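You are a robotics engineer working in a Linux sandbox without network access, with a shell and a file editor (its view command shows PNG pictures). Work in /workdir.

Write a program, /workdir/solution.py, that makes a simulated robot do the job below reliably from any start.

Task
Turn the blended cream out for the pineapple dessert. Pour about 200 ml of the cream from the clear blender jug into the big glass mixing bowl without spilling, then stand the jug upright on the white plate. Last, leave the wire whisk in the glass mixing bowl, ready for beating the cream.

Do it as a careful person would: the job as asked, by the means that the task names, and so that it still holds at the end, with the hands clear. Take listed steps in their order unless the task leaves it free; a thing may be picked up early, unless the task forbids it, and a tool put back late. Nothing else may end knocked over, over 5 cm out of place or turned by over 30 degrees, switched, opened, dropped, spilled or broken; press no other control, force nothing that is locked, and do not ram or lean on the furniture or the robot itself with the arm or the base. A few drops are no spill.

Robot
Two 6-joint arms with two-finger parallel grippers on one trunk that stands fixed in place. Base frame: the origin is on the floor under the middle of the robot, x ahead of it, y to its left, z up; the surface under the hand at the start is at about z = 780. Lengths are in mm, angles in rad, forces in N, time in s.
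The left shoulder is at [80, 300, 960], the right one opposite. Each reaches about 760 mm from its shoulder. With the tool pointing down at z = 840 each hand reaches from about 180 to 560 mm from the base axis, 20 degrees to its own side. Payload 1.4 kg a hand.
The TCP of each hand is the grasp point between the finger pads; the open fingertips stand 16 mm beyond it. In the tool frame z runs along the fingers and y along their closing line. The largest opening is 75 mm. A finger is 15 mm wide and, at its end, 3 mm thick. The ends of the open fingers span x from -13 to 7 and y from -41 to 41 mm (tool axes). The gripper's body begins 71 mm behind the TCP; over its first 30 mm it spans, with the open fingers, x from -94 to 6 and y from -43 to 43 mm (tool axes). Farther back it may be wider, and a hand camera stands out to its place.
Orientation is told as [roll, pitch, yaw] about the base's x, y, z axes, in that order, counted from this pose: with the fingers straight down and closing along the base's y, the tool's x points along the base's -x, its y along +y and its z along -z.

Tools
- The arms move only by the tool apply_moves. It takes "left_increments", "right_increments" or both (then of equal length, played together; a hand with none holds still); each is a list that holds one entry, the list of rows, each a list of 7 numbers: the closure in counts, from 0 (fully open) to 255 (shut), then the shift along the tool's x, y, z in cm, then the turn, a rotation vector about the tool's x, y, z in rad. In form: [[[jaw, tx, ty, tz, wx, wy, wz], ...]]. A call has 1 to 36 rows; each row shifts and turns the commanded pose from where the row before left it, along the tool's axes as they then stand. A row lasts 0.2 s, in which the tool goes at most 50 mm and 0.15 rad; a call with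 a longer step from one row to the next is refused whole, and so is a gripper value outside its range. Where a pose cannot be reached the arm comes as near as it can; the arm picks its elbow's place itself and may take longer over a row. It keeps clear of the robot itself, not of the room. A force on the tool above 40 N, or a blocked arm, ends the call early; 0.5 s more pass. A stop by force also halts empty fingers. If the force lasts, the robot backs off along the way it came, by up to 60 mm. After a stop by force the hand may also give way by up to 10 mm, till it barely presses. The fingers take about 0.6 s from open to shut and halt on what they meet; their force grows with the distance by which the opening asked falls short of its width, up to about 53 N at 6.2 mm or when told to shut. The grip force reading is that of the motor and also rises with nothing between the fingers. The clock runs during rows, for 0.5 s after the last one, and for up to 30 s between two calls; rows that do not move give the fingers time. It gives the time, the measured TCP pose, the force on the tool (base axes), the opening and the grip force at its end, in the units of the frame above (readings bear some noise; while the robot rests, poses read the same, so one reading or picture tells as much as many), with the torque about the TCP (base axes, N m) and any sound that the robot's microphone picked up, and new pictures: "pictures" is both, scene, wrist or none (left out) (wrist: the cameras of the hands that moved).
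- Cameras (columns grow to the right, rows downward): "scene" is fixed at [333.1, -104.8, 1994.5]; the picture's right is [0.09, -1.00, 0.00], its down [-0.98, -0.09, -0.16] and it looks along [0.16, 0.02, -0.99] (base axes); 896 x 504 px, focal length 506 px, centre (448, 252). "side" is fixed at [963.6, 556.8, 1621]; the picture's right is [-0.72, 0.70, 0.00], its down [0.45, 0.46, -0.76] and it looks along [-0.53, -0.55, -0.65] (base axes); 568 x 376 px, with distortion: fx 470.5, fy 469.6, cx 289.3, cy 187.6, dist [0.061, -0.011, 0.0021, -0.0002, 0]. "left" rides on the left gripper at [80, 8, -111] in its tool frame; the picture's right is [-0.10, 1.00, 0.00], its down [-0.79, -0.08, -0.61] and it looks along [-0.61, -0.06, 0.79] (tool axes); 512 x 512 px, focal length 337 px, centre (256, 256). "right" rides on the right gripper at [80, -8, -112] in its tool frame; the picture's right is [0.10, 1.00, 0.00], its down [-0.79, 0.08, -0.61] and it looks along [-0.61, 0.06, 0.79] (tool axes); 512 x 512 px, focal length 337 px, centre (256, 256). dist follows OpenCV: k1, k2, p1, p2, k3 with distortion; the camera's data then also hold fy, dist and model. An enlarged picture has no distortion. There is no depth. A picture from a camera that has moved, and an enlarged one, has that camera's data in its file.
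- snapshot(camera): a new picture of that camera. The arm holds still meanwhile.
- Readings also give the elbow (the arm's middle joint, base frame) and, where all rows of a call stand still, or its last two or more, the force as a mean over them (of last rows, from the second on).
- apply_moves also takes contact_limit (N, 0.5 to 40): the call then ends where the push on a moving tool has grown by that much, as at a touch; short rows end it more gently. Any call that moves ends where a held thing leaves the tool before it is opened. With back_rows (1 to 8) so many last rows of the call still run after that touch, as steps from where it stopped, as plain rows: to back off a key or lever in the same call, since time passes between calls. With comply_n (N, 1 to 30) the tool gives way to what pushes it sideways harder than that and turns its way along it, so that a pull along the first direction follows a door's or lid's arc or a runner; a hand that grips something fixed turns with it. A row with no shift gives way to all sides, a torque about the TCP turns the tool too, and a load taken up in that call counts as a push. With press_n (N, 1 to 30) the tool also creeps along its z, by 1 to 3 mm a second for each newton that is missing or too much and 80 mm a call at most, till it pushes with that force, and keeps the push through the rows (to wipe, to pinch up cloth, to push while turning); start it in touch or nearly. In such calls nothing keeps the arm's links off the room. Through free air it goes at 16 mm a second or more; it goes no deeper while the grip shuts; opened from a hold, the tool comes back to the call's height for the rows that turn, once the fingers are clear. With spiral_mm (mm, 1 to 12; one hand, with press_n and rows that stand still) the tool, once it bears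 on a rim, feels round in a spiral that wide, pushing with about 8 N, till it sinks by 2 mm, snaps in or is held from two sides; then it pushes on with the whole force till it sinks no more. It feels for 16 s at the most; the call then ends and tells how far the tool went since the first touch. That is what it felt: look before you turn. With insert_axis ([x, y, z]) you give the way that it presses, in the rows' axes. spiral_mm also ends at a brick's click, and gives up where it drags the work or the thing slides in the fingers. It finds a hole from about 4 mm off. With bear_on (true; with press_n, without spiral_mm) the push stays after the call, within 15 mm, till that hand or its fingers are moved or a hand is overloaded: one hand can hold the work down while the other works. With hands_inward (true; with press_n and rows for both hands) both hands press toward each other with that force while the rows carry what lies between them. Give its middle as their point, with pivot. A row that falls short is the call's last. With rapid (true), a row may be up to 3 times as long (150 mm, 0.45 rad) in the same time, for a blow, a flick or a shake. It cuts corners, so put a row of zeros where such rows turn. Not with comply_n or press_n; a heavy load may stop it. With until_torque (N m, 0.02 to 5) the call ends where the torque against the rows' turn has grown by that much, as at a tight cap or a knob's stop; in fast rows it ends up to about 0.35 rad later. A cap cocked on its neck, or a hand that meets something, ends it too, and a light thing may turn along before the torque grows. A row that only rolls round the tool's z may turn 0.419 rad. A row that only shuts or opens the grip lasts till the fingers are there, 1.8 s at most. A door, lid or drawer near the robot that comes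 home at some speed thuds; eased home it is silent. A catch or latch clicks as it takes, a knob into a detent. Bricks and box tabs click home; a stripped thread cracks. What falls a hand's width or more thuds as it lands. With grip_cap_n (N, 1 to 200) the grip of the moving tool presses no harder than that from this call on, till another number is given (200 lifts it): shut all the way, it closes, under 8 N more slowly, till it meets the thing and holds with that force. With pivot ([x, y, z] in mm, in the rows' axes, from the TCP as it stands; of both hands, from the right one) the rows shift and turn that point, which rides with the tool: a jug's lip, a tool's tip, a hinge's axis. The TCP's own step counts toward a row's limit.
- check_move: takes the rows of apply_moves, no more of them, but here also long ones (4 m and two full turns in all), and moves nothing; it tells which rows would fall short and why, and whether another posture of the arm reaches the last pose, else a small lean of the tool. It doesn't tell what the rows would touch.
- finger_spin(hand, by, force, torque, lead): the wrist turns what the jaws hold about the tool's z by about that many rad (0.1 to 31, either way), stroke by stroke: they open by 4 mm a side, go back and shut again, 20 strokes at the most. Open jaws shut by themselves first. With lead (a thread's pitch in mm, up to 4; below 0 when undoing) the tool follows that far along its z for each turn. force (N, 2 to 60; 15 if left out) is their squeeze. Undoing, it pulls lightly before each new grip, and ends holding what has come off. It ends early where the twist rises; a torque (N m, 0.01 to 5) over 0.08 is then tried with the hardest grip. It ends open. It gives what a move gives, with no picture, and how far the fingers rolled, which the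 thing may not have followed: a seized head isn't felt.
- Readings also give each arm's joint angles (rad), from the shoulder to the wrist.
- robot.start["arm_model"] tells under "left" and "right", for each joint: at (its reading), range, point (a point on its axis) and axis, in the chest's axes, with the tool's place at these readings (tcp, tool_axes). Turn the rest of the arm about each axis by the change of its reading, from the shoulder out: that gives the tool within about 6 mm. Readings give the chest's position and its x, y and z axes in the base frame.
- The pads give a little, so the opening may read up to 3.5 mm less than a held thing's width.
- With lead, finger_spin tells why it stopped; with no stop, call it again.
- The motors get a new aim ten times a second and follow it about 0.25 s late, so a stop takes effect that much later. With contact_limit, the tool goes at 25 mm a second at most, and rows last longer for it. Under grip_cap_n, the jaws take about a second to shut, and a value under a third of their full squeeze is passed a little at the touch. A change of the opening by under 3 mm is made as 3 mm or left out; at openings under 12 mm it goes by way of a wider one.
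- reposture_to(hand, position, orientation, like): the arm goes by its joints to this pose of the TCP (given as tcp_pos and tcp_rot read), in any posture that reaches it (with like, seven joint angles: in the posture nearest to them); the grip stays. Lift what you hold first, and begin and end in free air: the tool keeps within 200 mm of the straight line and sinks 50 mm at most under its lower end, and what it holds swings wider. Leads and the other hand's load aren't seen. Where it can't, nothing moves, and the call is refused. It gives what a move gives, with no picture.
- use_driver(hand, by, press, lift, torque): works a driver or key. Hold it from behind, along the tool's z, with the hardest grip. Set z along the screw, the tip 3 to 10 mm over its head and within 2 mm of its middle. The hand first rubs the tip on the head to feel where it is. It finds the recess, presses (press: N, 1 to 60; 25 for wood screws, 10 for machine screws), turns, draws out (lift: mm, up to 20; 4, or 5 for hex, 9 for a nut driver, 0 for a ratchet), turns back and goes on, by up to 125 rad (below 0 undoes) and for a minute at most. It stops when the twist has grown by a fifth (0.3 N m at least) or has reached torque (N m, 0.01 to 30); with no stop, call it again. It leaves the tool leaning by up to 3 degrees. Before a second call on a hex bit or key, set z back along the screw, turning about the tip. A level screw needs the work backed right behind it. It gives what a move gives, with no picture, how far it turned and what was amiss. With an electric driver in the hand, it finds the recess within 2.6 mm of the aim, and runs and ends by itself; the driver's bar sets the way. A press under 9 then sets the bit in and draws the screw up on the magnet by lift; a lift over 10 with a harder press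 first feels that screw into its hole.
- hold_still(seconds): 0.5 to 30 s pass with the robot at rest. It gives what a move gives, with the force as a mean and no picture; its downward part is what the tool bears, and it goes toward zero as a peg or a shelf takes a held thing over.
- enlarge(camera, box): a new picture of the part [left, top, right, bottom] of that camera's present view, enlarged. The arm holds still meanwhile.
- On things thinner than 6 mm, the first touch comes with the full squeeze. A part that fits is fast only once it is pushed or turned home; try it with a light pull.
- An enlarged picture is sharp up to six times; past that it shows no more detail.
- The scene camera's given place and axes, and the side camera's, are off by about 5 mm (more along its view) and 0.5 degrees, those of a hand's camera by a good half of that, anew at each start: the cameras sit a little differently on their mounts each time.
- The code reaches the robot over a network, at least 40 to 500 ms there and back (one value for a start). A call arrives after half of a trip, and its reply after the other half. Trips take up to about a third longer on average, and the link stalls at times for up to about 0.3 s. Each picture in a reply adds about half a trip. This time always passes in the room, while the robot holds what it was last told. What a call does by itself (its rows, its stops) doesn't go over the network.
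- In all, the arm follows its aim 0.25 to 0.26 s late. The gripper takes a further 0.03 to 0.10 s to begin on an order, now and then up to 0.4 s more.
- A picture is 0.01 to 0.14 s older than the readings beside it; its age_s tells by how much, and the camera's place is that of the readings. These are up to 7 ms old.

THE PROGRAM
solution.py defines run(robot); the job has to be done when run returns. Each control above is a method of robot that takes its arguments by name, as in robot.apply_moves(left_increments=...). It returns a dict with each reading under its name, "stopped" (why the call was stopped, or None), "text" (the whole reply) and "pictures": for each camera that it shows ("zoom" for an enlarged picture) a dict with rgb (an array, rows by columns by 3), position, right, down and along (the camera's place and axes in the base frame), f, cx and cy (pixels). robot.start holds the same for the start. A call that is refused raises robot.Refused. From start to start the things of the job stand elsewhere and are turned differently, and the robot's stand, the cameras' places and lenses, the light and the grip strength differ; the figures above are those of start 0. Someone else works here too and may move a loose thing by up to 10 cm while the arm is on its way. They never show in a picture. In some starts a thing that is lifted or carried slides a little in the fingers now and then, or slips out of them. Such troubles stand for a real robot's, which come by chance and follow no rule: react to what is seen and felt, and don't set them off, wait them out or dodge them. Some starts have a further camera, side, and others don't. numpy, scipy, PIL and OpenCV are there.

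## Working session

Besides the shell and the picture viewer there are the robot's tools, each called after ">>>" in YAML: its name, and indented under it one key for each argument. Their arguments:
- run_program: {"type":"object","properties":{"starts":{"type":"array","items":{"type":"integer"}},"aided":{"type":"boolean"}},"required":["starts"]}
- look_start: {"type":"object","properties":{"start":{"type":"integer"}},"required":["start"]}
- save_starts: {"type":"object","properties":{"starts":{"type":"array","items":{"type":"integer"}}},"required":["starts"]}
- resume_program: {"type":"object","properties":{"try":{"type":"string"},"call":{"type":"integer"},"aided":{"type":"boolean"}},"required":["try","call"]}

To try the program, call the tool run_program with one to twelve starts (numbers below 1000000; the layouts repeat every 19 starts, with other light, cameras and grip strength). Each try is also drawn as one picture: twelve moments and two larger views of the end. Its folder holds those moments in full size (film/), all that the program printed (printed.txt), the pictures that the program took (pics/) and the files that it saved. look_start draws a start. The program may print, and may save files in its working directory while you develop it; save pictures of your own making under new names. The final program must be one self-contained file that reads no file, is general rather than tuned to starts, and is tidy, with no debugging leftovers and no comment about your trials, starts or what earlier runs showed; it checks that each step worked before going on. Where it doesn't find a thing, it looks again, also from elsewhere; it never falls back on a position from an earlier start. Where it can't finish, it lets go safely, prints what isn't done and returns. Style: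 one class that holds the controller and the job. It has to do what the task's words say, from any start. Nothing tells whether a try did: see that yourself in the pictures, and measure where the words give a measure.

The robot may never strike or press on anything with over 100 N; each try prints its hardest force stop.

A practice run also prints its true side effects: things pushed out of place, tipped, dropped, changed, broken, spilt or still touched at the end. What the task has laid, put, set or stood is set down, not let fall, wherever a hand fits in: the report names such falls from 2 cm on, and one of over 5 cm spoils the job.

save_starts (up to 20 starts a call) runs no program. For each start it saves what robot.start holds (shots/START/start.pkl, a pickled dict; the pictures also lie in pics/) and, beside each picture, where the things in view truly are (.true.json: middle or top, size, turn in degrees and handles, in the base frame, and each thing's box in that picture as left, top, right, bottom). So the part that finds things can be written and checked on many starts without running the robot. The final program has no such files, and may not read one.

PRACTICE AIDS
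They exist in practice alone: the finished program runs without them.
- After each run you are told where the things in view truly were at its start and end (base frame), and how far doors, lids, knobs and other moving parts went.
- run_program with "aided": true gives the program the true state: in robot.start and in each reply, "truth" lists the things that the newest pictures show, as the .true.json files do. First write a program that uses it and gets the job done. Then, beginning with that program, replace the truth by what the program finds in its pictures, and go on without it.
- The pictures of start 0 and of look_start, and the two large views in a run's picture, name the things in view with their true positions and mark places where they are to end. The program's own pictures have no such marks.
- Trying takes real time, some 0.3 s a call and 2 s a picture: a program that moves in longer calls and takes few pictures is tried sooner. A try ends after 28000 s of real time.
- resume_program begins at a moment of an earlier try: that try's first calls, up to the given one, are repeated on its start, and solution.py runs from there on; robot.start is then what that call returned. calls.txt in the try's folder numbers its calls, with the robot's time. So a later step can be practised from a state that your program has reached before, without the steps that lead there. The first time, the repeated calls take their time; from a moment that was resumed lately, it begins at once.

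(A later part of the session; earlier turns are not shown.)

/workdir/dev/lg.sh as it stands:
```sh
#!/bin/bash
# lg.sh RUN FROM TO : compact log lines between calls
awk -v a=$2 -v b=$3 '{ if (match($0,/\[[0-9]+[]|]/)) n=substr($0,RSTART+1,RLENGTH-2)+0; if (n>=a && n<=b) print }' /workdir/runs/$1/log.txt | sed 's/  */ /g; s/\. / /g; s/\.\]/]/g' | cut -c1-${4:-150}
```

```bash
cd /workdir/dev; sed -n 1,450p job.py
```

```text
class CreamJob:
    def __init__(self, robot):
        self.robot = robot
        self.reading = robot.start
        self.cameras = robot.start["pictures"]
        self.shifts = {key: np.zeros(3) for key in product(THINGS, self.cameras)}  # make the fixed cameras agree
        self.rng = np.random.default_rng(0)
        self.arms = {}
        for name, side in SIDES.items():
            arm = SimpleNamespace(name=name, side=side, jaw=OPEN, load=0.0, centre=np.zeros(3),
                                  dazzled=self.cameras[name]["rgb"].mean() > 195)  # its camera is overexposed
            self.arms[name] = arm
            self.resync(arm)
        self.seen = {}  # origin and axes of each thing, as the fixed cameras have them
        self.hold = None  # how the jug sits in a hand
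        self.scores = {}  # how well each thing matched when it was last found
        self.tried = []  # grips that have been tried on the whisk
        self.volume = 270.0  # cream in the jug
        self.keep = None  # cream that is to stay in the jug
        self.tilt = None  # how far the jug is to be tipped for the next portion
        self.slack = 0.0  # by how much the safety margins of the plans are cut
        self.back = 700.0  # beyond this x the table is taken to be crowded

    # ------------------------------------------------------------ moving an arm

    def pose(self, arm):
        rpy = self.reading[arm.name + "_tcp_rot"]
        return np.array(self.reading[arm.name + "_tcp_pos"]), Rotation.from_euler("xyz", rpy).as_matrix() @ POINTING_DOWN

    def joints(self, arm):
        return inverse(arm.side, *self.pose(arm))[0]

    def gap(self, arm):
        return self.reading[arm.name + "_finger_gap"]

    def resync(self, arm):
        """Work out from where the arm stands, with its load, what it is commanded to."""
        arm.aim, arm.trim = self.joints(arm), np.zeros(6)
        arm.command = forward(arm.side, counter_sag(arm.side, arm.aim, arm.load, arm.centre))[:2]

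    def play(self, arm, path, load=None, jaw=None):
        """Run through joint angles, one row each, bearing the given weights. False if stopped."""
        arm.jaw = arm.jaw if jaw is None else jaw
        path = np.array(path)
        load = np.broadcast_to(arm.load if load is None else load, len(path))
        commands = np.clip(counter_sag(arm.side, path, load, arm.centre) + arm.trim, LOWER + 0.015, UPPER - 0.015)
        targets, turns = forward(arm.side, commands)[:2]
        sags = np.linalg.norm(targets - forward(arm.side, path)[0], axis=1)
        p, R = arm.command
        steps = []
        for target, axes, sag, weight in zip(targets, turns, sags, load):
            swing = turn_vector(R.T @ axes)
            n = int(max(np.linalg.norm(target - p) / 48, np.linalg.norm(swing) / 0.145)) + 1
            shift = (target - p) / n
            for _ in range(n):
                row = [arm.jaw, *(R.T @ shift / 10).tolist(), *(swing / n).tolist()]
                p, R = p + shift, R @ turn(swing / n)
                steps.append((row, (p, R), sag, weight))
        arm.aim = path[-1]
        while steps:
            n = len(steps)
            if n > 36:
                n = min(range(36, 3, -1), key=lambda k: max(steps[k - 1][2], MAX_SAG - 15))
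            rows = [[step[0] for step in steps[:n]]]
            self.reading = self.robot.apply_moves(**{arm.name + "_increments": rows}, pictures="none")
            arm.command, arm.load, steps = steps[n - 1][1], steps[n - 1][3], steps[n:]
            if self.reading["stopped"]:
                self.resync(arm)
                return False
        return True

    def straight(self, arm, p, R=None, step=20.0, jaw=None):
        p0, R0 = forward(arm.side, arm.aim)[:2]
        swing = turn_vector(R0.T @ (R0 if R is None else R))
        t = ease(int(1.5 * max(np.linalg.norm(p - p0) / step, np.linalg.norm(swing) / 0.1)) + 2)[:, None]
        return self.play(arm, inverse(arm.side, p0 + (p - p0) * t, R0 @ turn(swing * t))[0], jaw=jaw)

    def set_jaw(self, arm, jaw):
        return self.play(arm, [arm.aim] * 8, jaw=jaw)

    def trim(self, arm):
        """Make up for the part of the way that the joints' friction has held back."""
        arm.trim = np.clip(arm.trim + 0.7 * (arm.aim - self.joints(arm)), -0.05, 0.05)

    def posts(self, *but):
        """The crowded back of the table and the things of the job, as upright cylinders (x, y, radius, top)."""
        rows = [(self.back + 1e4, 0, 1e4, TABLE + 95), (self.back + 65 + 1e4, 0, 1e4, TABLE + 155)]
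        shapes = {"bowl": [(0, BOWL_RADIUS, BOWL_HEIGHT)], "plate": [(0, 100, 20)],
                  "jug": [(4, 80, 221), (-105, 18, 212)],
                  "whisk": [(x, r + 4, WHISK_HEIGHT + r - WHISK_SLOPE * x) for x, _, _, r in WHISK_BALLS]}
        for name, (origin, R) in self.seen.items():
            if name not in but:
                rows += [(*(origin + x * R[:, 0])[:2], r, TABLE + top) for x, r, top in shapes[name]]
        return np.array(rows, float)

    def travel(self, arm, goal, jaw=None, carried=np.zeros((0, 4))):
        """Swing to the joint angles goal, over the top of whatever is in the way."""
        def raised(q):
            return np.r_[q[0], RAISED[1:4], q[4:]]

        def drawn_in(q):
            return np.r_[q[0], RAISED[1:]]

        start, posts, ways = arm.aim, self.posts(), []
        for stops in ([], [raised((start + goal) / 2)], [raised(start), raised(goal)], [drawn_in(start), drawn_in(goal)]):
            corners = [start, *stops, goal]
            path = np.vstack([a + (b - a) * ease(int(np.abs(b - a).max() / 0.08) + 2)[:, None]
                              for a, b in zip(corners, corners[1:])])
            room = clearance(arm.side, path, posts, carried)
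            ways.append((min(room.min() - min(room[0], room[-1], 55) + 5, 0), path))
        arm.trim = np.zeros(6)
        if not self.play(arm, max(ways, key=lambda way: way[0])[1], jaw=jaw):
            raise RuntimeError(f"the {arm.name} arm was stopped on its way")

    def park(self, arm):
        self.travel(arm, PARKED, AJAR)

    # ------------------------------------------------------------ looking

    def picture(self, camera, name, origin, R, size=None):
        """A new picture with its line maps for a thing in about this pose; with a size, enlarged to that much."""
        near = origin + R @ THINGS[name].middle
        if size is None:
            picture = self.robot.snapshot(camera=camera)["pictures"][camera]
        else:
            whole = (self.robot.snapshot(camera=camera)["pictures"] if camera in SIDES else self.cameras)[camera]
            u, v, scale = project(whole, near)
            rows, columns = whole["rgb"].shape[:2]
            half = min(size * scale, rows / 2 - 1)
            u, v = np.clip(u, half, columns - half), np.clip(v, half, rows - half)
            box = [int(edge) for edge in (u - half, v - half, u + half, v + half)]
            picture = self.robot.enlarge(camera=camera, box=box)["pictures"]["zoom"]
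        return {**picture, "camera": camera, "position": picture["position"] + self.shifts[name, camera],
                "maps": line_maps(picture, near, THINGS[name].outline)}

    def views(self, name, origins, axes, **joints):
        """The share of a thing that each fixed camera sees past the arms, as they stand or with the joints given."""
        outline, views = THINGS[name].outline, {}
        points, weights = place(outline, origins, axes), np.abs(outline[:, 9])
        for camera in sorted(self.cameras.keys() - SIDES):
            left, right = (in_sight(self.cameras[camera], points, *arm_balls(arm.side, joints.get(arm.name, arm.aim)))
                           for arm in self.arms.values())
            views[camera] = (left & right) @ weights / weights.sum()
        return views

    def fixed_cameras(self, name, origin, R):
        """The fixed cameras, best first: a steep view tells a thing's place, a shallow one the held jug's tilt."""
        views = self.views(name, origin, R)
        favour = -0.4 if self.hold and name == "jug" else 0.4
        return sorted(views, key=lambda camera: favour * self.cameras[camera]["along"][2] - views[camera])

    def look(self, name, origin, R, spread, camera=None, tries=6000, share=1.0, enlarge=True):
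        """Fit a thing that is about in this pose, with at least a share of it in view. None if it isn't there."""
        thing = THINGS[name]
        for camera in [camera] if camera else self.fixed_cameras(name, origin, R):
            picture = self.picture(camera, name, origin, R, thing.size if enlarge else None)
            found = fit(picture, thing.outline, origin, R, spread, self.rng, tries)
            if found.score > thing.sure * share:
                return found
        return None

    def glimpse(self, name, origin, R, arm, share=1.0):
        """Fit a thing in the picture of a hand's camera, which may point some degrees off its reading."""
        thing = THINGS[name]
        picture = self.picture(arm.name, name, origin, R)
        rough = fit(picture, thing.outline, origin, R, [20, 20, 15, 0.06, 0.06, 0.09], self.rng, 100000, 14,
                    picture["position"])
        found = fit(picture, thing.outline, rough.origin, rough.R, [5, 5, 5, 0.03, 0.03, 0.06], self.rng)
        return found if found.score > thing.sure * share else None

    @staticmethod
    def resting(name, origin, yaw):
        if name == "whisk":
            return np.r_[origin[:2], TABLE + WHISK_HEIGHT], heading(yaw, WHISK_SLOPE)
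        return np.r_[origin[:2], TABLE], heading(yaw)

    def overlook(self, arm, spot):
        """Aim a hand's camera at a spot on the table, from high up."""
        out = spot[:2] - [60, 300 * arm.side]
        pitch = np.pi / 2 + np.arctan2(390, np.linalg.norm(out) - 110) + 0.27
        bend = min(pitch - 1.1, 1.45)
        self.travel(arm, np.array([np.arctan2(out[1], out[0]), pitch - 1.45 - bend, 1.45, bend, 0, 0]), OPEN)

    def look_again(self, name, rough, share=1.0):
        """Make sure of a rough find in an enlarged picture of a fixed camera."""
        thing = THINGS[name]
        spread = [30, 30, thing.rise, 0.008, 0.008, min(thing.spin, 0.15)]
        return self.look(name, *self.resting(name, rough.origin, yaw_of(rough.R)), spread, tries=12000, share=share)

    def scan(self, name, camera, centre, half_x, half_y):
        """The best match of a thing, turned any way, on a part of the table."""
        thing = THINGS[name]
        centre, R = self.resting(name, centre, 0.0)
        picture = self.picture(camera, name, centre, R, None if camera in SIDES else half_y + thing.size - 80)
        doubt = [10, 0.05, 0.05] if camera in SIDES else [5, 0.008, 0.008]
        return fit(picture, thing.outline, centre, R, [half_x, half_y, *doubt, thing.spin], self.rng, 60000, 8)

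    def search(self, name):
        """Hunt for a thing all over its part of the table, with one camera after another."""
        thing = THINGS[name]
        x, y, half_x, half_y = thing.region
        near, far = ("left", "right") if y > 100 else ("right", "left")
        views = [("scene", 0), (near, 0)] if name in ("jug", "plate") else [(near, 0), ("scene", 0)]
        for camera, aside in views + [("side", 0), (near, 130), (near, -130), (far, 0)]:
            arm = self.arms.get(camera)
            if camera not in self.cameras or arm and arm.jaw == SHUT:
                continue
            if arm:
                self.overlook(arm, np.array([x - 20, y + aside]))
            rough = self.scan(name, camera, np.array([x, y]), half_x, half_y)
            if arm:
                self.park(arm)
            plain = rough.score > 1.4 * thing.sure
            found = self.look_again(name, rough, 0.7 if plain else 1.0) if rough.score > 0.8 * thing.sure else None
            if found:
                return found
            if plain and arm and name == "whisk":
                return rough  # the fixed cameras may not have it in view
        return None

    def note(self, name, found):
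        self.seen[name], self.scores[name] = self.resting(name, found.origin, yaw_of(found.R)), found.score

    def find(self, name):
        """Look for a thing where it last stood, else near there, else anywhere. A hand at work may half hide it."""
        thing, finds = THINGS[name], []

        def matches_like_before(share):
            return best_of(finds) and best_of(finds).score > share * self.scores[name]

        if name in self.seen:
            share = 0.55 if self.hold else np.clip(0.7 * self.scores[name] / thing.sure, 0.55, 1)
            finds.append(self.look(name, *self.seen[name], [12, 12, thing.rise, 0.008, 0.008, 0.05], share=share))
            if not matches_like_before(0.8):
                camera = self.fixed_cameras(name, *self.seen[name])[0]
                finds.append(self.look_again(name, self.scan(name, camera, self.seen[name][0], 120, 120)))
        if not matches_like_before(0.3 if self.hold else 0.55):
            finds.append(self.search(name))
        if not any(finds):
            raise RuntimeError(f"the {name} is nowhere to be seen")
        return best_of(finds)

    def locate(self, name):
        found = self.find(name)
        self.note(name, found)
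        return found

    def confirm(self, name):
        """Make sure that a thing still stands where the present move expects it."""
        found = self.find(name)
        if np.linalg.norm((found.origin - self.seen[name][0])[:2]) > (12 if name == "plate" else 25):
            self.note(name, found)
            raise RuntimeError(f"the {name} has been moved")

    def view_jug(self):
        """Fits of the standing jug by every camera; together they settle where its handle points."""
        outline, jugs = THINGS["jug"].outline, [self.locate("jug")]
        jugs += [self.look("jug", *self.seen["jug"], [6, 6, 6, 0.008, 0.008, 0.05], camera, share=0.6)
                 for camera in self.cameras if camera not in (*SIDES, jugs[0].picture["camera"])]
        for arm in self.arms.values():
            self.overlook(arm, self.seen["jug"][0])
            rough = self.glimpse("jug", *self.seen["jug"], arm, 0.6)
            if rough:
                jugs.append(self.look("jug", rough.origin, rough.R, [4, 4, 4, 0.02, 0.02, 0.02], arm.name, share=0.6))
            self.park(arm)
        jugs = list(filter(None, jugs))
        turns = heading(np.radians(np.arange(360.0)))
        total = sum(maximum_filter1d(match(jug.picture, jug.picture["maps"][1], outline, jug.origin, jug.R @ turns),
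                                     11, mode="wrap") for jug in jugs)
        best = turns[uniform_filter1d(total, 7, mode="wrap").argmax()]
        jugs = [fit(jug.picture, outline, jug.origin, jug.R @ best, [4, 4, 4, 0.008, 0.008, 0.08], self.rng)
                for jug in jugs]
        self.note("jug", jugs[0])
        return jugs

    @staticmethod
    def measure_cream(jugs, up=None):
        """Volume of the cream at rest, from its shore line in fitted pictures of the jug, and how well that shows."""
        grid, total = np.arange(15.0, 450.0), 0.0
        for jug in jugs:
            vertical = jug.R[2] if up is None else up
            levels = np.arange(-20.0, 90.0, 0.2)
            volumes = np.array([cream_volume(vertical, level) for level in levels])
            levels, volumes = levels[volumes > 10], volumes[volumes > 10]
            signs = [match(jug.picture, jug.picture["maps"][2], cream_outline(vertical, level),
                           jug.origin[None], jug.R[None])[0] for level in levels]
            total = total + np.interp(grid, volumes, np.convolve(signs, np.hanning(7) / 3, "same"))
        return float(grid[total.argmax()]), total.max()

    def measure_standing(self):
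        volume, plainness = self.measure_cream(self.view_jug(), UP)
        if plainness < 0.25 or volume < 0.8 * PORTION:
            raise RuntimeError("no portion of cream shows in the jug")
        return volume

    # ------------------------------------------------------------ planning for the jug

    def no_plan(self, reason):
        """The error for a plan that can't be made. The next one gets slimmer margins, or else starts empty-handed."""
        if self.slack < MAX_SLACK:
            self.slack += MAX_SLACK / 2
        else:
            self.put_back()
        return RuntimeError(reason)

    def weight(self):
        return JUG_WEIGHT + 0.0098 * self.volume

    @staticmethod
    def hand_at(arm, grip, origins, axes, before=0.0, above=0.0):
        """Joint angles and their margin for a grip on the jug in these poses."""
        R = axes @ grip.axes
        return inverse(arm.side, origins + axes @ grip.point - before * R[..., 2] + above * UP, R)

    def approach_ease(self, arm, grip, origins, axes, posts=None):
        """Positive where a hand can come down and take a thing in these poses; the more the better."""
        posts, worst = self.posts(grip.thing) if posts is None else posts, 1.0
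        for before, above in grip.approach:
            q, margin = self.hand_at(arm, grip, origins, axes, before, above)
            room = clearance(arm.side, q, posts)
            worst = np.minimum(worst, np.minimum((margin - 0.12 + self.slack) / 0.2, (room - 6 + 130 * self.slack) / 25))
        return worst

    def bearing_ease(self, arm, grip, origins, axes):
        """Positive where an arm can hold the jug still in the air; the more the better."""
        q, margin = self.hand_at(arm, grip, origins, axes)
        command = counter_sag(arm.side, q, self.weight(), grip.axes.T @ (JUG_CENTRE - grip.point))
        sag = np.linalg.norm(forward(arm.side, command)[0] - forward(arm.side, q)[0], axis=-1)
        return np.minimum((margin - 0.14 + self.slack) / 0.2, (MAX_SAG + 40 * self.slack - sag) / 20).clip(max=1.0)

    @staticmethod
    def headroom(arm, grip, origins, axes, posts, aside, above):
        """By how much the jug and the hand on it would have to rise to pass over everything."""
        balls = hand_balls(arm.side)
        balls = np.vstack([JUG_BALLS, np.c_[place(balls, grip.point, grip.axes), balls[:, 3]]])
        beside, over = gaps(place(balls, origins, axes), balls[:, 3], posts)
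        beside[..., :2] += aside
        return np.where(beside < aside, above - over, 0).max((-1, -2)).clip(0)

    def route(self, arm, grip, start, goal):
        """Poses (x, y, z, yaw, tilt) that take the jug from start to goal clear of everything."""
        goal = np.r_[goal[:3], start[3] + wrap(goal[3] - start[3]), goal[4]]
        change = np.abs(goal - start)
        n = int(np.clip(max(np.linalg.norm(change[:3]) / 14, np.hypot(*change[3:]) / 0.06), 5, 21))
        way = start + (goal - start) * np.r_[0, ease(n)][:, None]
        axes = heading(way[:, 3], way[:, 4])
        balls, posts = place(JUG_BALLS, way[:, :3], axes), self.posts("jug")
        posts[:2, 0] = np.maximum(posts[:2, 0], posts[:2, 2] + balls[0, :, 0].max() + 12)  # as far as it reaches now
        cruise = CRUISE - 120 * self.slack
        rise = np.maximum(self.headroom(arm, grip, way[:, :3], axes, posts, 22.0, cruise),
                          TABLE + cruise - (balls[..., 2] - JUG_BALLS[:, 3]).min(-1))
        way[:, 2] += uniform_filter1d(maximum_filter1d(rise, 5), 5)

        def shift(a, b):
            return a + (b - a) * ease(int(min(np.ceil(abs(b[2] - a[2]) / 8 - 0.2), 6)) or 1)[:, None]

        return np.vstack([shift(start, way[0]), way[1:], shift(way[-1], goal)])

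    def best_goal(self, arm, grip, start, goals, merit):
        """Of these poses of the jug, the one of most merit to which the arm can carry it from start, if any."""
        for k in np.argsort(-merit)[:min(25, np.sum(merit > 0))]:
            if start is not None:
                way = self.route(arm, grip, start, goals[k])
                q, margin = self.hand_at(arm, grip, way[:, :3], heading(way[:, 3], way[:, 4]))
                if margin.min() < 0.03 - 0.8 * self.slack or np.abs(np.diff(q, axis=0)).max() > 0.45:
                    continue
            return SimpleNamespace(pose=goals[k], merit=merit[k])
        return None

    def over_bowl(self, yaw, tilt):
        """Pose of the jug with its lip a little short of the bowl's middle, as low as the rim allows."""
        yaw, tilt = np.broadcast_arrays(yaw, tilt)
        height = BOWL_HEIGHT + 20 + 95 / np.tan(np.minimum(tilt, 1.35) + 0.11)
        lip = self.seen["bowl"][0] - 25 * heading(yaw)[..., 0] + height[..., None] * UP
        return np.concatenate([lip - heading(yaw, tilt) @ LIP, yaw[..., None], tilt[..., None]], -1)

    def pouring_goal(self, arm, grip, start=None):
        yaws, merit = np.radians(np.arange(-180, 180, 5.0)), 1.0
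        for tilt in (1.45, 1.25, REST_TILT):
            goals = self.over_bowl(yaws, tilt)
            origins, axes = goals[:, :3], heading(yaws, goals[:, 4])
            blocked = self.headroom(arm, grip, origins, axes, self.posts("jug"), 5.0, 8.0) > 0
            views = self.views("jug", origins, axes, **{arm.name: self.hand_at(arm, grip, origins, axes)[0]})
            shown = (2 * np.max(list(views.values()), 0) - 0.3).clip(0.02)
            merit = np.minimum(merit, np.minimum(self.bearing_ease(arm, grip, origins, axes) - 9 * blocked, shown))
        return self.best_goal(arm, grip, start, goals, merit)

    def plate_goal(self, arm, grip, start=None):
        yaws = np.radians(np.arange(-180, 180, 5.0))
        origins, axes = self.seen["plate"][0] + PLATE_FLOOR * UP + 0 * yaws[:, None], heading(yaws)
        merit = np.minimum(self.approach_ease(arm, grip, origins, axes),
                           self.bearing_ease(arm, grip, origins + HOVER * UP, axes))
        return self.best_goal(arm, grip, start, np.c_[origins + HOVER * UP, yaws, 0 * yaws], merit)

    def swapping_goal(self, arm, grip, start, takers):
        """A free place on the table where this hand can leave the jug to one of the takers."""
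        x, y, yaws = (a.ravel() for a in np.meshgrid(np.arange(500, 700, 25.0), np.arange(-125, 230, 25.0),
                                                     np.radians(np.arange(-180, 180, 10.0))))
        origins, axes = np.c_[x, y, TABLE + 0 * x], heading(yaws)
        merit = self.approach_ease(arm, grip, origins, axes)
        origins, axes, yaws, merit = (a[merit > 0] for a in (origins, axes, yaws, merit))
        room = np.maximum(*gaps(place(JUG_BALLS, origins, axes), JUG_BALLS[:, 3], self.posts("jug"))).min((-1, -2))
        merit = np.min([merit, (room - 22) / 25,
                        np.max([self.approach_ease(*taker, origins, axes) for taker in takers], 0)], 0)
        merit *= np.where(self.bearing_ease(arm, grip, origins + HOVER * UP, axes) > 0, 1.0, 0.5)
        merit /= 1 + np.linalg.norm(origins[:, :2] - start[:2], axis=1) / 1000
        return self.best_goal(arm, grip, start, np.c_[origins + HOVER * UP, yaws, 0 * yaws], merit)

    # ------------------------------------------------------------ handling the jug

    def sight(self, arm, grip, origin, R, first):
        """The pose of a thing as the camera of the approaching hand has it. None if it isn't there."""
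        if grip.thing == "jug":
            share = 0.2 if arm.dazzled else 1.0
            if first:
                found = self.glimpse("near jug", origin, R, arm, share)
            else:
                found = self.look("near jug", origin, R, [6, 6, 6, 0.02, 0.02, 0.02], arm.name, 12000, 0.75 * share, False)
            return found and (found.origin, found.R)
        if arm.dazzled:
            return origin, R  # steel does not show to it; wide open fingers make up for that
        spread = [28, 28, 2, 0.015, 0.015, 0.08] if first else [4, 4, 2, 0.015, 0.015, 0.02]
        found = self.look("near whisk", origin, R, spread, arm.name, 30000, enlarge=False)
        if not found or np.linalg.norm(found.origin - origin) > 50:
            return None
        return np.r_[found.origin[:2], origin[2]], heading(yaw_of(found.R), WHISK_SLOPE)

    def reach_for(self, arm, grip):
        """Bring the open fingers to a grip on a thing, guided by the hand's camera. False if it has moved."""
        origin, R = self.seen[grip.thing]
        self.travel(arm, self.hand_at(arm, grip, origin, R, *grip.approach[0])[0],
                    OPEN if arm.dazzled and grip.thing == "whisk" else AJAR)
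        if grip.thing == "jug":
            if not self.look("jug", origin, R, [4, 4, 4, 0.008, 0.008, 0.02], share=0.6):
                self.park(arm)
                return False
        for k, ((gap, above), step) in enumerate(zip(grip.approach[1:], (35, 18, 12, 10, 10))):
            axes = R @ grip.axes
            went = self.straight(arm, origin + R @ grip.point - gap * axes[:, 2] + above * UP, axes, step)
            pose = went and (self.sight(arm, grip, origin, R, k == 0) if k < 2 else (origin, R))
            if not pose:
                self.withdraw(arm, np.array(grip.approach[k::-1]) - (gap, above))
                return False
            origin, R = pose
            if k and gap:
                self.trim(arm)
        return True
```

```bash
cd /workdir/dev; sed -n 451,880p job.py
```

```text
    def withdraw(self, arm, stops):
        """Draw the fingers back along their length and up, by these amounts in turn, and park the arm."""
        p, R = forward(arm.side, arm.aim)[:2]
        arm.trim = np.zeros(6)
        for k, (back, up) in enumerate(stops):
            self.straight(arm, p - back * R[:, 2] + up * UP, step=12 + 8 * k)
        self.park(arm)

    def let_go(self, arm, grip):
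        self.hold = None
        self.play(arm, [self.joints(arm)] * 2, load=0.0)
        self.set_jaw(arm, AJAR)
        if np.linalg.norm(self.pose(arm)[0] - arm.command[0]) > 20:
            self.resync(arm)
        self.withdraw(arm, grip.approach[-2::-1])

    def take_jug(self, arm, grip):
        if not self.reach_for(arm, grip):
            self.view_jug()
            raise RuntimeError("the jug was not where the hand went for it")
        self.set_jaw(arm, SHUT)
        for _ in range(3):
            if grip.snug < self.gap(arm) < grip.width + 4.5:  # held by the very tips: go in farther
                p, R = forward(arm.side, arm.aim)[:2]
                self.set_jaw(arm, NARROW)
                self.straight(arm, p + 8 * R[:, 2] - 2 * UP, step=4)
                self.set_jaw(arm, SHUT)
        if abs(self.gap(arm) - grip.width) > 4.5 or self.gap(arm) > grip.snug + 0.7:
            self.let_go(arm, grip)
            self.view_jug()
            raise RuntimeError("the fingers have no good hold on the jug")
        arm.aim, arm.trim = self.joints(arm), np.zeros(6)
        self.hold = SimpleNamespace(arm=arm, nominal=grip, standing=True, score=self.scores["jug"])
        found = self.look("jug", *self.seen["jug"], [10, 10, 6, 0.01, 0.01, 0.06], share=0.7)
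        self.tie(*(self.resting("jug", found.origin, yaw_of(found.R)) if found else self.seen["jug"]))
        self.hold.home = self.hold.pose

    def tie(self, origin, R):
        """Note where the held jug is while the arm aims as it does now."""
        hold = self.hold
        p, axes = forward(hold.arm.side, hold.arm.aim)[:2]
        hold.grip = SimpleNamespace(**{**vars(hold.nominal), "axes": R.T @ axes})
        hold.offset = p - origin - R @ hold.grip.point
        hold.origin, hold.R = origin, R
        hold.pose = np.r_[origin, yaw_of(R), tilt_of(R)]
        hold.arm.centre = hold.nominal.axes.T @ (JUG_CENTRE - hold.nominal.point)

    def move_jug(self, way, load=None):
        """Take the held jug through the poses of way."""
        hold = self.hold
        arm, axes = hold.arm, heading(way[:, 3], way[:, 4])
        path = self.hand_at(arm, hold.grip, way[:, :3] + hold.offset, axes)[0]
        load = np.broadcast_to(self.weight() if load is None else load, len(path))
        path += (arm.aim - self.hand_at(arm, hold.grip, hold.pose[:3] + hold.offset, heading(*hold.pose[3:]))[0]) \
            * (1 - np.linspace(0, 1, min(len(path), 4) + 1)[1:].take(range(len(path)), mode="clip"))[:, None]
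        hold.pose, hold.origin, hold.R = way[-1], way[-1, :3], axes[-1]
        went = self.play(arm, path, load)
        if self.gap(arm) < hold.nominal.width / 2:
            self.let_go(arm, hold.nominal)
            raise RuntimeError("the jug has slipped out of the fingers")
        if not went:
            p, axes = forward(arm.side, arm.aim)[:2]
            R = axes @ hold.grip.axes.T
            self.tie(p - hold.offset - R @ hold.grip.point, R)
            raise RuntimeError("the arm with the jug was stopped")

    def carry(self, goal, land=False):
        """Take the held jug to goal; with land, let what is under it take its weight there."""
        hold = self.hold
        way = self.route(hold.arm, hold.grip, hold.pose, goal)
        shares = np.ones(len(way))
        if hold.standing:
            way, shares = np.vstack([[hold.pose] * 3, way]), np.r_[0.3, 0.6, 0.85, shares]
        if land:
            way, shares = np.vstack([way, [way[-1]] * 6]), np.r_[shares, 1 - ease(5), 0]
        hold.standing = land
        self.move_jug(way, shares * self.weight())

    def see_held(self, tie=True):
        """See where the held jug has really got to. If it matches badly, it may have slid or swivelled."""
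        hold = self.hold
        found = self.look("jug", hold.origin, hold.R, [12, 12, 14, 0.06, 0.06, 0.06], tries=8000, share=0.7)
        if not found or found.score < 0.55 * hold.score:
            pivot, finds = hold.origin + hold.R @ hold.nominal.point, [found]
            for R in hold.R @ heading(np.array([0.0, -0.45, 0.45, -0.9, 0.9])):
                finds.append(self.look("jug", pivot - R @ hold.nominal.point, R, [25, 25, 25, 0.2, 0.2, 0.2], tries=60000))
                if best_of(finds) and best_of(finds).score > 0.8 * hold.score:
                    break
            found = best_of(finds)
        if found:
            hold.score = found.score
            if tie:
                self.tie(found.origin, found.R)
        return found

    def set_down(self, goal, onto=None):
        """Stand the jug under the pose goal and let go; where the arm can hover there, line it up first."""
        hold = self.hold
        if self.bearing_ease(hold.arm, hold.grip, goal[:3], heading(goal[3])) > -0.2:
            self.carry(goal)
            for _ in range(4):
                if not self.see_held():
                    break
                astray = np.linalg.norm(hold.pose[:2] - goal[:2])
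                if astray > 50 or hold.R[2, 2] < np.cos(0.25) or abs(wrap(hold.pose[3] - goal[3])) > 0.3:
                    raise RuntimeError("the jug has shifted in the fingers")
                if astray < 4 and hold.R[2, 2] > np.cos(0.03):
                    break
                goal = np.r_[goal[:3], hold.pose[3], 0]
                self.move_jug(hold.pose + (goal - hold.pose) * ease(5)[:, None])
            if onto:
                self.confirm(onto)
            rest = np.r_[goal[:2], goal[2] - HOVER - 3, hold.pose[3], 0]
            way = np.vstack([hold.pose + (rest - hold.pose) * ease(12)[:, None], [rest] * 7])
            self.move_jug(way, self.weight() * np.r_[np.ones(12), 1 - ease(6), 0])
        else:
            rest = goal - [0, 0, HOVER, 0, 0]
            self.carry(rest, land=True)
        self.seen["jug"] = np.r_[rest[:2], goal[2] - HOVER], heading(rest[3])
        self.let_go(hold.arm, hold.nominal)

    def choose_grip(self, goal_for, takers):
        """Arm and grip for the standing jug: one that reaches the goal, else one that can pass the jug on."""
        origin, R = self.seen["jug"]
        start = np.r_[origin, yaw_of(R), 0]
        passing = partial(self.swapping_goal, takers=takers)
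        handles = HANDLE_GRIPS + STEEP_GRIPS
        for grips, aim in ((handles, goal_for), (handles, passing), (RIM_GRIPS, passing)):
            options = []
            for arm, grip in product(self.arms.values(), grips):
                handy = self.approach_ease(arm, grip, origin, R)
                goal = handy > 0 and aim(arm, grip, start)
                if goal:
                    strain = max(-self.bearing_ease(arm, grip, origin, R), 0)
                    options.append((grip.liking * min(handy, goal.merit) / (1 + strain), arm, grip))
            if options:
                return max(options, key=lambda option: option[0])[1:]
        raise self.no_plan("no hand can get at the jug")

    def fetch_jug(self, goal_for):
        """Get the jug into a hand that can take it to goal_for(arm, grip, start); returns that pose."""
        for _ in range(8):
            hold = self.hold
            if not hold:
                for name in ("jug", "bowl", "plate"):
                    self.locate(name)
                with suppress(RuntimeError):
                    self.locate("whisk")
            elif not any(hold.nominal is grip for grip in RIM_GRIPS):
                goal = goal_for(hold.arm, hold.grip, hold.pose)
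                if goal:
                    return goal.pose
            takers = [taker for taker in product(self.arms.values(), HANDLE_GRIPS) if goal_for(*taker)]
            if not takers:
                raise self.no_plan("no arm can bring the jug to where it is needed")
            if not hold:
                self.take_jug(*self.choose_grip(goal_for, takers))
                continue
            goal = self.swapping_goal(hold.arm, hold.grip, hold.pose, takers)
            if not goal:
                raise self.no_plan("there is no place to pass the jug on")
            self.set_down(goal.pose)
        raise RuntimeError("the jug could not be taken by its handle")

    # ------------------------------------------------------------ pouring

    def tip(self, yaw, tilt, step):
        """Tilt the jug about its lip over the bowl, by about a step a row."""
        hold = self.hold
        goal = self.over_bowl(hold.pose[3] + wrap(yaw - hold.pose[3]), tilt)
        shift = np.linalg.norm(lip_of(goal) - lip_of(hold.pose))
        n = int(1.5 * max(abs(tilt - hold.pose[4]) / step, shift / 8)) + 3
        load = self.weight()
        self.volume = min(self.volume, volume_kept(tilt))
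        self.move_jug(hold.pose + (goal - hold.pose) * ease(n)[:, None], np.linspace(load, self.weight(), n))

    def watch_lip(self, yaw, tie):
        """The jug as it is seen over the bowl, and how far its lip is from where it belongs."""
        found = self.see_held(tie)
        if not found:
            self.tip(yaw, REST_TILT, 0.05)
            raise RuntimeError("the jug does not show over the bowl")
        return found, np.linalg.norm(found.origin + found.R @ LIP - lip_of(self.over_bowl(yaw, tilt_of(found.R))))

    def pour_to(self, yaw, tilt):
        """Tip the jug by small steps up to a tilt and let the cream run. Returns the tilt that was reached."""
        hold = self.hold
        resting = hold.pose
        onset = min(tilt_to_keep(self.volume), tilt) - 0.05
        for k in range(4):
            self.tip(yaw, onset - 0.02, 0.035)
            self.watch_lip(yaw, True)
            self.tip(yaw, onset, 0.02)
            found, astray = self.watch_lip(yaw, False)
            if astray < 14:
                break
        try:
            self.confirm("bowl")
        except RuntimeError:
            self.move_jug(hold.pose + (resting - hold.pose) * ease(12)[:, None])
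            raise
        for _ in range(15):
            missing = tilt - tilt_of(found.R)
            if missing < 0.004 or astray > 35:
                break
            self.tip(yaw, hold.pose[4] + np.clip(0.6 * missing, 0.006, 0.04), 0.008)
            found, astray = self.watch_lip(yaw, False)
        if astray < 35:
            self.reading = self.robot.hold_still(seconds=7)
        return tilt_of(found.R)

    def gauge(self, yaw, reached):
        """Tip the jug back and measure what is left; where the cream is out of sight, go by the tilt reached."""
        self.tip(yaw, REST_TILT, 0.05)
        self.reading = self.robot.hold_still(seconds=4)
        volume, plainness = self.measure_cream([self.watch_lip(yaw, True)[0]])
        return volume if plainness > 0.24 else volume_kept(reached)

    def pour_cream(self):
        """Pour in portions, each a little short of what is still wanted, and measure after each."""
        if self.keep is None:
            self.volume = self.measure_standing()
            self.keep = max(self.volume - PORTION, 20)
            self.tilt = tilt_to_keep(self.keep) - 0.02
        goal = self.fetch_jug(self.pouring_goal)
        self.carry(goal)
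        yaw = goal[3]
        self.watch_lip(yaw, True)
        for _ in range(5):
            self.confirm("bowl")
            reached = self.pour_to(yaw, self.tilt)
            self.volume = self.gauge(yaw, reached)
            if self.volume < self.keep + 8:
                return
            self.tilt = reached + min(tilt_to_keep(self.keep) - tilt_to_keep(self.volume), 0.05)
        raise RuntimeError("too little cream has come out")

    # ------------------------------------------------------------ the jug on the plate

    def on_plate(self):
        jug, plate = self.locate("jug"), self.locate("plate")
        return np.linalg.norm((jug.origin - plate.origin)[:2]) < 30

    def place_jug(self):
        if self.hold:
            self.locate("plate")
        if self.hold or not self.on_plate():
            self.set_down(self.fetch_jug(self.plate_goal), "plate")
            if not self.on_plate():
                raise RuntimeError("the jug does not stand in the middle of the plate")

    # ------------------------------------------------------------ the whisk

    def bowl_goal(self, arm, grip):
        """Pose of the whisk with its wires on the bowl's floor and its handle on the rim that suits this grip best."""
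        yaws, rolls = (a.ravel() for a in np.meshgrid(np.radians(np.arange(-180, 180, 10.0)), np.arange(-0.9, 1, 0.15)))
        axes = heading(yaws, 0.47) @ turn(np.multiply.outer(rolls, [1.0, 0, 0]))
        origins = self.seen["bowl"][0] + INSET * heading(yaws)[..., 0] + 42 * UP - 92 * axes[..., 0]
        around = self.posts("whisk", "bowl")
        rim = np.c_[self.seen["bowl"][0][:2] + circle(112, 0, 36)[1:, :2], np.tile([9, TABLE + BOWL_HEIGHT], (36, 1))]
        merit = np.minimum(self.approach_ease(arm, grip, origins, axes, around),
                           self.approach_ease(arm, grip, origins + 60 * UP, axes, around))
        origins, axes, merit = (a[merit > 0] for a in (origins, axes, merit))
        merit *= self.approach_ease(arm, grip, origins, axes, rim).clip(max=0.4) / (1 + np.abs((axes @ grip.axes)[:, 2, 1]))
        return (origins[merit.argmax()], axes[merit.argmax()]) if (merit > 0).any() else None

    def table_goal(self, arm, grip):
        """A free place on the table where this grip can leave the whisk for the other hand."""
        x, y, yaws = (a.ravel() for a in np.meshgrid(np.arange(430, 600, 30.0), np.arange(-100, 110, 30.0),
                                                     np.radians(np.arange(-180, 180, 15.0))))
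        origins, axes = np.c_[x, y, TABLE + WHISK_HEIGHT + 0 * x], heading(yaws, WHISK_SLOPE)
        balls = place(WHISK_BALLS, origins, axes)
        room = np.maximum(*gaps(balls, WHISK_BALLS[:, 3], self.posts("whisk"))).min((-1, -2))
        merit = np.min([(room - 15) / 25, (balls[..., 0].min(-1) - 400) / 25,
                        self.approach_ease(arm, grip, origins, axes)], 0)
        origins, axes, merit = (a[merit > 0] for a in (origins, axes, merit))
        other = next(other for other in self.arms.values() if other is not arm)
        handy = [self.approach_ease(other, g, origins, axes) for g in WHISK_GRIPS if self.bowl_goal(other, g)]
        merit = np.minimum(merit, np.max([0 * merit, *handy], 0))
        return (origins[merit.argmax()], axes[merit.argmax()]) if (merit > 0).any() else None

    def plan_whisk(self):
        """Arm, grip and the function that gives its goal: the bowl if it can be reached."""
        options = [(min(self.approach_ease(arm, grip, *self.seen["whisk"]), 0.7) * grip.liking
                    * 0.7 ** sum(grip is used for used in self.tried), arm, grip)
                   for arm in self.arms.values() for grip in WHISK_GRIPS]
        options.sort(key=lambda option: -option[0])
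        for goal_for in (self.bowl_goal, self.table_goal):
            for merit, arm, grip in options:
                if merit > 0 and goal_for(arm, grip):
                    return arm, grip, goal_for
        raise self.no_plan("no hand can get at the whisk")

    def carry_whisk(self, origin, R):
        """Bring the held whisk to hover over this pose."""
        arm, grip = self.hold.arm, self.hold.nominal
        carried = np.c_[(WHISK_BALLS[:, :3] - grip.point) @ grip.axes, WHISK_BALLS[:, 3]]
        arm.trim = np.zeros(6)
        if self.hold.standing:
            self.hold.standing = False
            p, axes = self.pose(arm)
            self.straight(arm, p - 35 * axes[:, 2] + 40 * UP, step=12)
        if self.gap(arm) > 12:
            self.travel(arm, self.hand_at(arm, grip, origin, R, 0, 110)[0], carried=carried)
        if self.gap(arm) <= 12:
            self.let_go(arm, grip)
            raise RuntimeError("the whisk has slipped out of the fingers")

    def lay_whisk(self, origin, R):
        """Lower the hovering whisk into this pose and let go."""
        arm = self.hold.arm
        aim = origin + R @ self.hold.nominal.point
        self.straight(arm, aim + 55 * UP, step=12)
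        self.trim(arm)
        for depth in (8, 20, 32):
            self.straight(arm, aim - depth * UP, step=5)
            if self.pose(arm)[0][2] > aim[2] - depth + 11:
                break
        self.let_go(arm, self.hold.nominal)

    def take_whisk(self):
        self.locate("whisk")
        arm, grip, goal_for = self.plan_whisk()
        self.tried.append(grip)
        if not self.reach_for(arm, grip):
            raise RuntimeError("the whisk has been moved")
        self.set_jaw(arm, SHUT)
        if not 14 < self.gap(arm) < 24:
            self.let_go(arm, grip)
            raise RuntimeError("the fingers have missed the whisk's handle")
        self.hold = SimpleNamespace(arm=arm, nominal=grip, goal_for=goal_for, standing=True,
                                    home=self.seen.pop("whisk"))

    def in_bowl(self):
        """Whether the whisk shows in the bowl, lying any way round."""
        middle, R = self.locate("bowl").origin + 84 * UP, heading(0.0, 0.47)
        if self.look("whisk", middle, R, [50, 50, 5, 0.06, 0.06, np.pi], tries=60000, share=1.55):
            return True
        arm = self.arms["left" if middle[1] > 0 else "right"]
        self.overlook(arm, middle)
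        found = self.look("whisk", middle, R, [70, 70, 15, 0.08, 0.08, np.pi], arm.name, 60000, 1.55)
        self.park(arm)
        return bool(found)

    def place_whisk(self):
        if not self.hold and "whisk" not in self.seen and self.in_bowl():
            return
        for _ in range(2):
            self.locate("bowl")
            if not self.hold:
                self.take_whisk()
            goal_for = self.hold.goal_for
            goal = goal_for(self.hold.arm, self.hold.nominal)
            if not goal:
                raise self.no_plan("the whisk cannot be brought to the bowl")
            self.carry_whisk(*goal)
            self.confirm("bowl")
            self.lay_whisk(*goal)
            if goal_for == self.bowl_goal:
                break
        if not self.in_bowl():
            raise RuntimeError("the whisk does not lie in the bowl")

    # ------------------------------------------------------------ the job

    def align(self, name):
        """Find a thing and shift the fixed cameras so that they agree on where it is."""
        self.shifts.update({(name, camera): self.shifts["jug", camera].copy() for camera in self.cameras})
        self.locate(name)
        origin, R = self.seen[name]
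        for camera in self.fixed_cameras(name, origin, R):
            found = self.look(name, origin, R, [14, 14, 12, 0.008, 0.008, 0.03], camera, 20000)
            if found:
                self.shifts[name, camera] += origin - found.origin

    def survey(self):
        """Take the hands out of the view and find the things of the job."""
        for arm in self.arms.values():
            if arm.jaw == OPEN:
                self.straight(arm, arm.command[0] + [-40, 0, 70], step=45, jaw=AJAR)
            self.play(arm, arm.aim + (PARKED - arm.aim) * ease(12)[:, None])
        self.align("jug")
        self.back = max(self.back, self.seen["jug"][0][0] + 50)
        for name in ("bowl", "plate"):
            self.align(name)
        with suppress(RuntimeError):
            self.align("whisk")

    def put_back(self):
        """Return what is in a hand to where it was taken from."""
        hold = self.hold
        if hold and hold.standing:
            self.let_go(hold.arm, hold.nominal)
        elif hold and hold.nominal.thing == "jug":
            self.set_down(hold.home + [0, 0, HOVER, 0, 0])
        elif hold:
            self.carry_whisk(*hold.home)
            self.lay_whisk(*hold.home)

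    def achieve(self, step):
        """Try a step until it has worked. Returns what went wrong last if it never does."""
        self.slack = 0.0
        for _ in range(9):
            try:
                return step()
            except (RuntimeError, self.robot.Refused) as error:
                trouble = str(error)
        return trouble

    def run(self):
        steps = [(self.survey, "finding the things"), (self.pour_cream, "pouring the cream"),
                 (self.place_jug, "standing the jug on the plate"), (self.place_whisk, "leaving the whisk in the bowl"),
                 (self.place_jug, "checking that the jug still stands on the plate")]
        for k, (step, _) in enumerate(steps):
            trouble = self.achieve(step)
            if trouble:
                self.achieve(self.put_back)
                print(f"Stopped because {trouble}. Not done: {', '.join(title for _, title in steps[k:])}.")
                return
        print("The cream is poured, the jug stands on the plate and the whisk lies in the bowl.")
```

```bash
cd /workdir/dev; cat ../runs/044_start2017/printed.txt | tail -20; awk '{print}' ../runs/044_start2017/calls.txt | cut -c1-70 | awk 'NR%10==0'
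```

```text
Stopped because the jug is nowhere to be seen. Not done: standing the jug on the plate, leaving the whisk in the bowl, checking that the jug still stands on the plate.
EXC
10 17.9 s snapshot
20 32.0 s snapshot
30 50.5 s enlarge
40 70.2 s enlarge
50 96.0 s apply_moves
60 119.9 s apply_moves
70 139.1 s enlarge
80 162.0 s apply_moves
90 182.2 s enlarge
100 200.0 s enlarge
110 227.7 s apply_moves
120 242.1 s enlarge
130 266.7 s enlarge
140 289.5 s apply_moves
150 305.3 s enlarge
160 330.0 s apply_moves
170 353.9 s enlarge
180 375.7 s apply_moves
190 398.5 s enlarge
200 415.9 s enlarge
210 442.5 s enlarge
220 462.3 s enlarge
230 487.0 s apply_moves
240 504.4 s enlarge
250 535.2 s apply_moves
260 555.2 s apply_moves
270 581.3 s apply_moves
280 600.4 s snapshot
290 627.2 s snapshot
300 651.0 s apply_moves
310 677.2 s apply_moves
320 696.2 s enlarge
330 722.8 s enlarge
340 746.8 s apply_moves
350 767.0 s enlarge
360 788.9 s snapshot
```

```bash
cd /workdir/dev; ./lg.sh 044_start2017 128 186 170; ls ../runs/044_start2017/film
```

```text
 [128] right at [ 486 -409 1074] err [4 2 3] [ 0.6 -1.6 0.1] lag 31 gap 15.1 F [5.1, 1.3, -6.7]
 [130] fit jug scene (450 -445 893 y45.1 t57.3 s0.7) 0.437 d [8 0 1] [0.3 0 0.7]
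 [130|267s] measure_cream ((450 -445 893 y45.1 t57.3 s0.7) 0.437) None
 measure_cream -> (46.00, 0.32)
 gauge -> 46.00
CHECKPOINT pour_cream call 130
[130|267s] place_jug
 [131] fit plate side (530 302 780 y-2.2 t0.0 s0.1) 0.740 d [-0 -0 -0] [0.1 0 0 ]
 [131|267s] fetch_jug plate_goal
 [131|267s] set_down [525 100 810 y90.0 t0.0]
 [131|267s] carry [525 100 810 y90.0 t0.0]
 [132] right at [519 -11 976] err [ 2 1 18] [ 2.3 -2 -0.5] lag 52 gap 15.1 F [-0.5, -0.6, -2.3]
 [133] fit jug scene (519 92 817 y87.1 t-0.5 s1.4) 0.426 d [-8 6 7] [ 1.4 -0.5 -2.9]
 [134] right at [520 -3 965] err [ 0 -0 12] [ 2.4 -1.2 -0.1] lag 58 gap 15.1 F [-5.1, -5.9, -2.8]
 [135] fit jug scene (522 101 805 y87.5 t0.1 s0.6) 0.423 d [ 1 3 -5] [0.6 0.1 0.3]
 [136] right at [523 -0 941] err [ 2 4 16] [ 2.4 -1.7 0.3] lag 17 gap 15.1 F [-0.7, -0.8, 2.9]
 [136|283s] let_go right HANDLE_GRIPS1
 [137] right at [523 0 942] err [-1 1 1] [ 0.1 -0.1 -0 ] lag 1 gap 15.1 F [0.4, -0.5, 0.4]
 [138] right at [523 0 942] err [-0 1 1] [ 0.1 -0.1 -0 ] lag 1 gap 40.0 F [0.0, -0.1, 0.8]
 [139] right at [506 1 937] err [ 1 -0 -7] [-0.7 0.6 0.1] lag 7 gap 40.0 F [2.8, 2.0, -1.4]
 [140] right at [488 4 952] err [ 2 1 -4] [-0.1 0 0.1] lag 4 gap 40.0 F [3.7, 2.6, -2.5]
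 [141] right at [468 7 970] err [ 2 2 -3] [ 0 -0.1 0.2] lag 4 gap 40.0 F [0.7, 0.3, -1.7]
 [142] right at [444 8 997] err [ 1 1 -3] [ 0 -0.1 0 ] lag 3 gap 40.0 F [3.7, 2.9, -1.2]
 [145] fit jug side (528 102 776 y88.2 t0.4 s0.3) 0.436 d [ 2 -3 -4] [0.3 0.4 0.7]
 [146] fit bowl side (627 -268 782 y1.4 t-0.0 s0.1) 0.252 d [0 1 2] [ 0.1 -0 2 ]
 [146|299s] scan bowl side [626.68, -268.67, 780.0] 120 120
 [147] fit bowl side (626 -269 781 y-0.0 t0.2 s-0.2) 0.256 d [-0 -0 1] [-0.2 0.2 -0 ]
 scan -> (626 -269 781 y-0.0 t0.2 s-0.2) 0.256
 [148] fit bowl side (627 -269 781 y-0.0 t0.3 s-0.2) 0.249 d [ 0 -0 1] [-0.2 0.3 0 ]
 [149] fit plate side (530 302 780 y-2.2 t-0.0 s0.1) 0.738 d [0 0 0] [ 0.1 -0 -0 ]
 [150] fit whisk side (438 -149 800 y-97.5 t-4.0 s-0.2) 0.580 d [0 0 0] [-0.2 0.1 -0.1]
 [150|299s] take_jug left HANDLE_GRIPS1
 [150|299s] reach_for left HANDLE_GRIPS1
 [152] fit jug side (528 102 778 y88.1 t0.4 s0.2) 0.435 d [ 0 -0 -2] [ 0.2 0.4 -0.1]
 [153] left at [453 -6 990] err [1 1 6] [-0.1 -0.1 -0.2] lag 6 gap 39.8 F [0.2, -0.5, 1.9]
 [154] fit near jug left (542 117 794 y89.9 t-2.9 s-1.2) 0.354 d [ 16 -14 14] [-1.2 -2.9 1.7]
 [154] fit near jug left (542 117 794 y90.0 t-2.8 s-1.3) 0.357 d [-0 -0 -0] [-0.1 0 0.1]
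 [155] left at [486 -0 964] err [-3 0 1] [ 0 0.4 -0.2] lag 3 gap 39.8 F [-5.1, 4.6, 2.1]
 [156] fit near jug left (544 119 795 y87.9 t-2.9 s-0.9) 0.262 d [ 2 -1 1] [ 0.3 -0.1 -2.1]
 [157] left at [507 3 946] err [-1 0 -0] [-0.1 -0 0.2] lag 3 gap 39.8 F [-5.6, 3.6, 2.0]
 [158] left at [527 2 933] err [-0 0 0] [0.3 0.1 0.1] lag 3 gap 39.8 F [-2.8, 2.7, 1.7]
 [159] left at [543 -3 933] err [-2 -4 4] [-0.5 -0.7 -0.7] lag 8 gap 39.5 F [-4.1, 2.1, 1.5]
 reach_for -> True
 [160] left at [547 3 936] err [2 2 7] [ 2.1 -1 -0 ] lag 8 gap 14.8 F [-3.4, 0.9, 2.2]
 [161] fit jug scene (529 106 784 y90.2 t1.0 s0.8) 0.421 d [ 4 -1 4] [0.8 1 1.9]
 fetch_jug -> [530 302 817 y105.0 t0.0]
 [161|330s] set_down [530 302 817 y105.0 t0.0] plate
 [161|330s] carry [530 302 817 y105.0 t0.0]
 [162] left at [ 581 204 1012] err [ 5 -0 38] [ 1.5 -4.6 -0.1] lag 8 gap 16.6 F [-0.5, -0.6, 1.1]
 [163] fit jug scene (534 305 815 y102.3 t-1.0 s-2.7) 0.058 d [ 2 -4 -2] [-2.7 -0.9 -2.7]
 [164] fit jug side (535 294 810 y106.4 t4.6 s2.9) 0.074 d [-9 -2 -7] [2.8 4.7 1.5]
 [165] fit jug scene (511 362 849 y102.6 t-21.9 s-7.5) 0.101 d [64 3 32] [ -7.9 -21.7 -1 ]
 [166] fit jug side (507 321 889 y103.1 t-0.9 s15.3) 0.165 d [24 18 72] [15.3 -1.1 -2 ]
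 [167] fit jug scene (615 258 798 y79.5 t11.8 s1.5) 0.131 d [-42 -44 -19] [ 1.5 11.8 0.4]
 [168] fit jug side (517 311 877 y68.2 t9.2 s9.6) 0.178 d [-8 63 60] [ 10.5 8.2 -10.2]
 [169] fit jug scene (458 345 861 y116.8 t-27.6 s-2.5) 0.099 d [ 73 -23 44] [ -5.8 -27.2 -13.1]
 [170] fit jug side (497 301 851 y110.0 t2.1 s18.1) 0.110 d [ 14 -23 34] [ 18.2 -1.2 -20.3]
 [171] fit jug scene (691 306 863 y60.3 t-12.8 s-12.3) 0.109 d [ 52 -43 46] [-11.5 -13.5 8.2]
 [172] fit jug side (555 233 823 y28.0 t35.1 s12.5) 0.186 d [-89 23 6] [ 19.6 31.6 -20.7]
 [173] fit jug scene (467 289 830 y157.3 t-15.9 s-19.4) 0.086 d [ 18 -53 13] [-19.2 -15.9 3.4]
 [174] fit jug side (490 196 801 y179.4 t11.1 s2.2) 0.126 d [-41 23 -16] [ 0 11.4 23 ]
 [175] fit plate side (532 305 778 y-2.4 t0.0 s-0.0) 0.092 d [ 1 4 -2] [-0 0 -0.2]
 [176] fit plate scene (536 361 781 y-3.6 t0.3 s0.5) 0.452 d [ 4 60 1] [ 0.5 0.3 -1.4]
 [176|337s] scan plate side [530.36, 301.73, 780.0] 120 120
 [177] fit plate side (537 360 782 y0.0 t0.2 s0.1) 0.529 d [ 7 58 2] [0.1 0.2 0 ]
 scan -> (537 360 782 y0.0 t0.2 s0.1) 0.529
 [178] fit plate side (537 360 781 y0.1 t0.1 s0.2) 0.591 d [-0 0 1] [0.2 0.1 0 ]
 !! RAISED the plate has been moved
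[178|337s] place_jug
 [179] fit plate side (537 360 782 y1.3 t0.2 s0.3) 0.618 d [ 0 -0 2] [0.3 0.2 1.2]
 [179|337s] fetch_jug plate_goal
 fetch_jug -> [537 360 817 y110.0 t0.0]
 [179|337s] set_down [537 360 817 y110.0 t0.0] plate
 [179|337s] carry [537 360 817 y110.0 t0.0]
 [180] left at [ 597 258 1010] err [ 6 -8 37] [ 0.2 -5.2 -1.6] lag 16 gap 16.6 F [4.3, -2.5, 0.5]
 [181] fit jug scene (507 362 820 y109.5 t-0.8 s-0.0) 0.054 d [12 27 3] [-0 -0.8 -0.5]
 [182] fit jug side (515 334 811 y108.9 t1.8 s10.6) 0.131 d [-17 29 -6] [10.6 1.7 -1 ]
 [183] fit jug scene (580 299 803 y114.5 t15.7 s3.4) 0.086 d [-73 -20 -14] [ 2.7 15.8 5 ]
 [184] fit jug side (514 334 810 y109.0 t1.7 s10.8) 0.154 d [-16 30 -7] [10.8 1.6 -0.8]
 [185] fit jug scene (622 302 788 y79.7 t11.4 s3.6) 0.126 d [-64 -43 -29] [ 4.1 11.2 -4.1]
 [186] fit jug side (504 339 811 y94.1 t3.3 s12.6) 0.137 d [-39 77 -6] [12.2 4.3 10.2]
00_0s.png
01_27s.png
02_56s.png
03_105s.png
04_139s.png
05_185s.png
06_239s.png
07_305s.png
08_381s.png
09_528s.png
10_663s.png
11_808s.png
```

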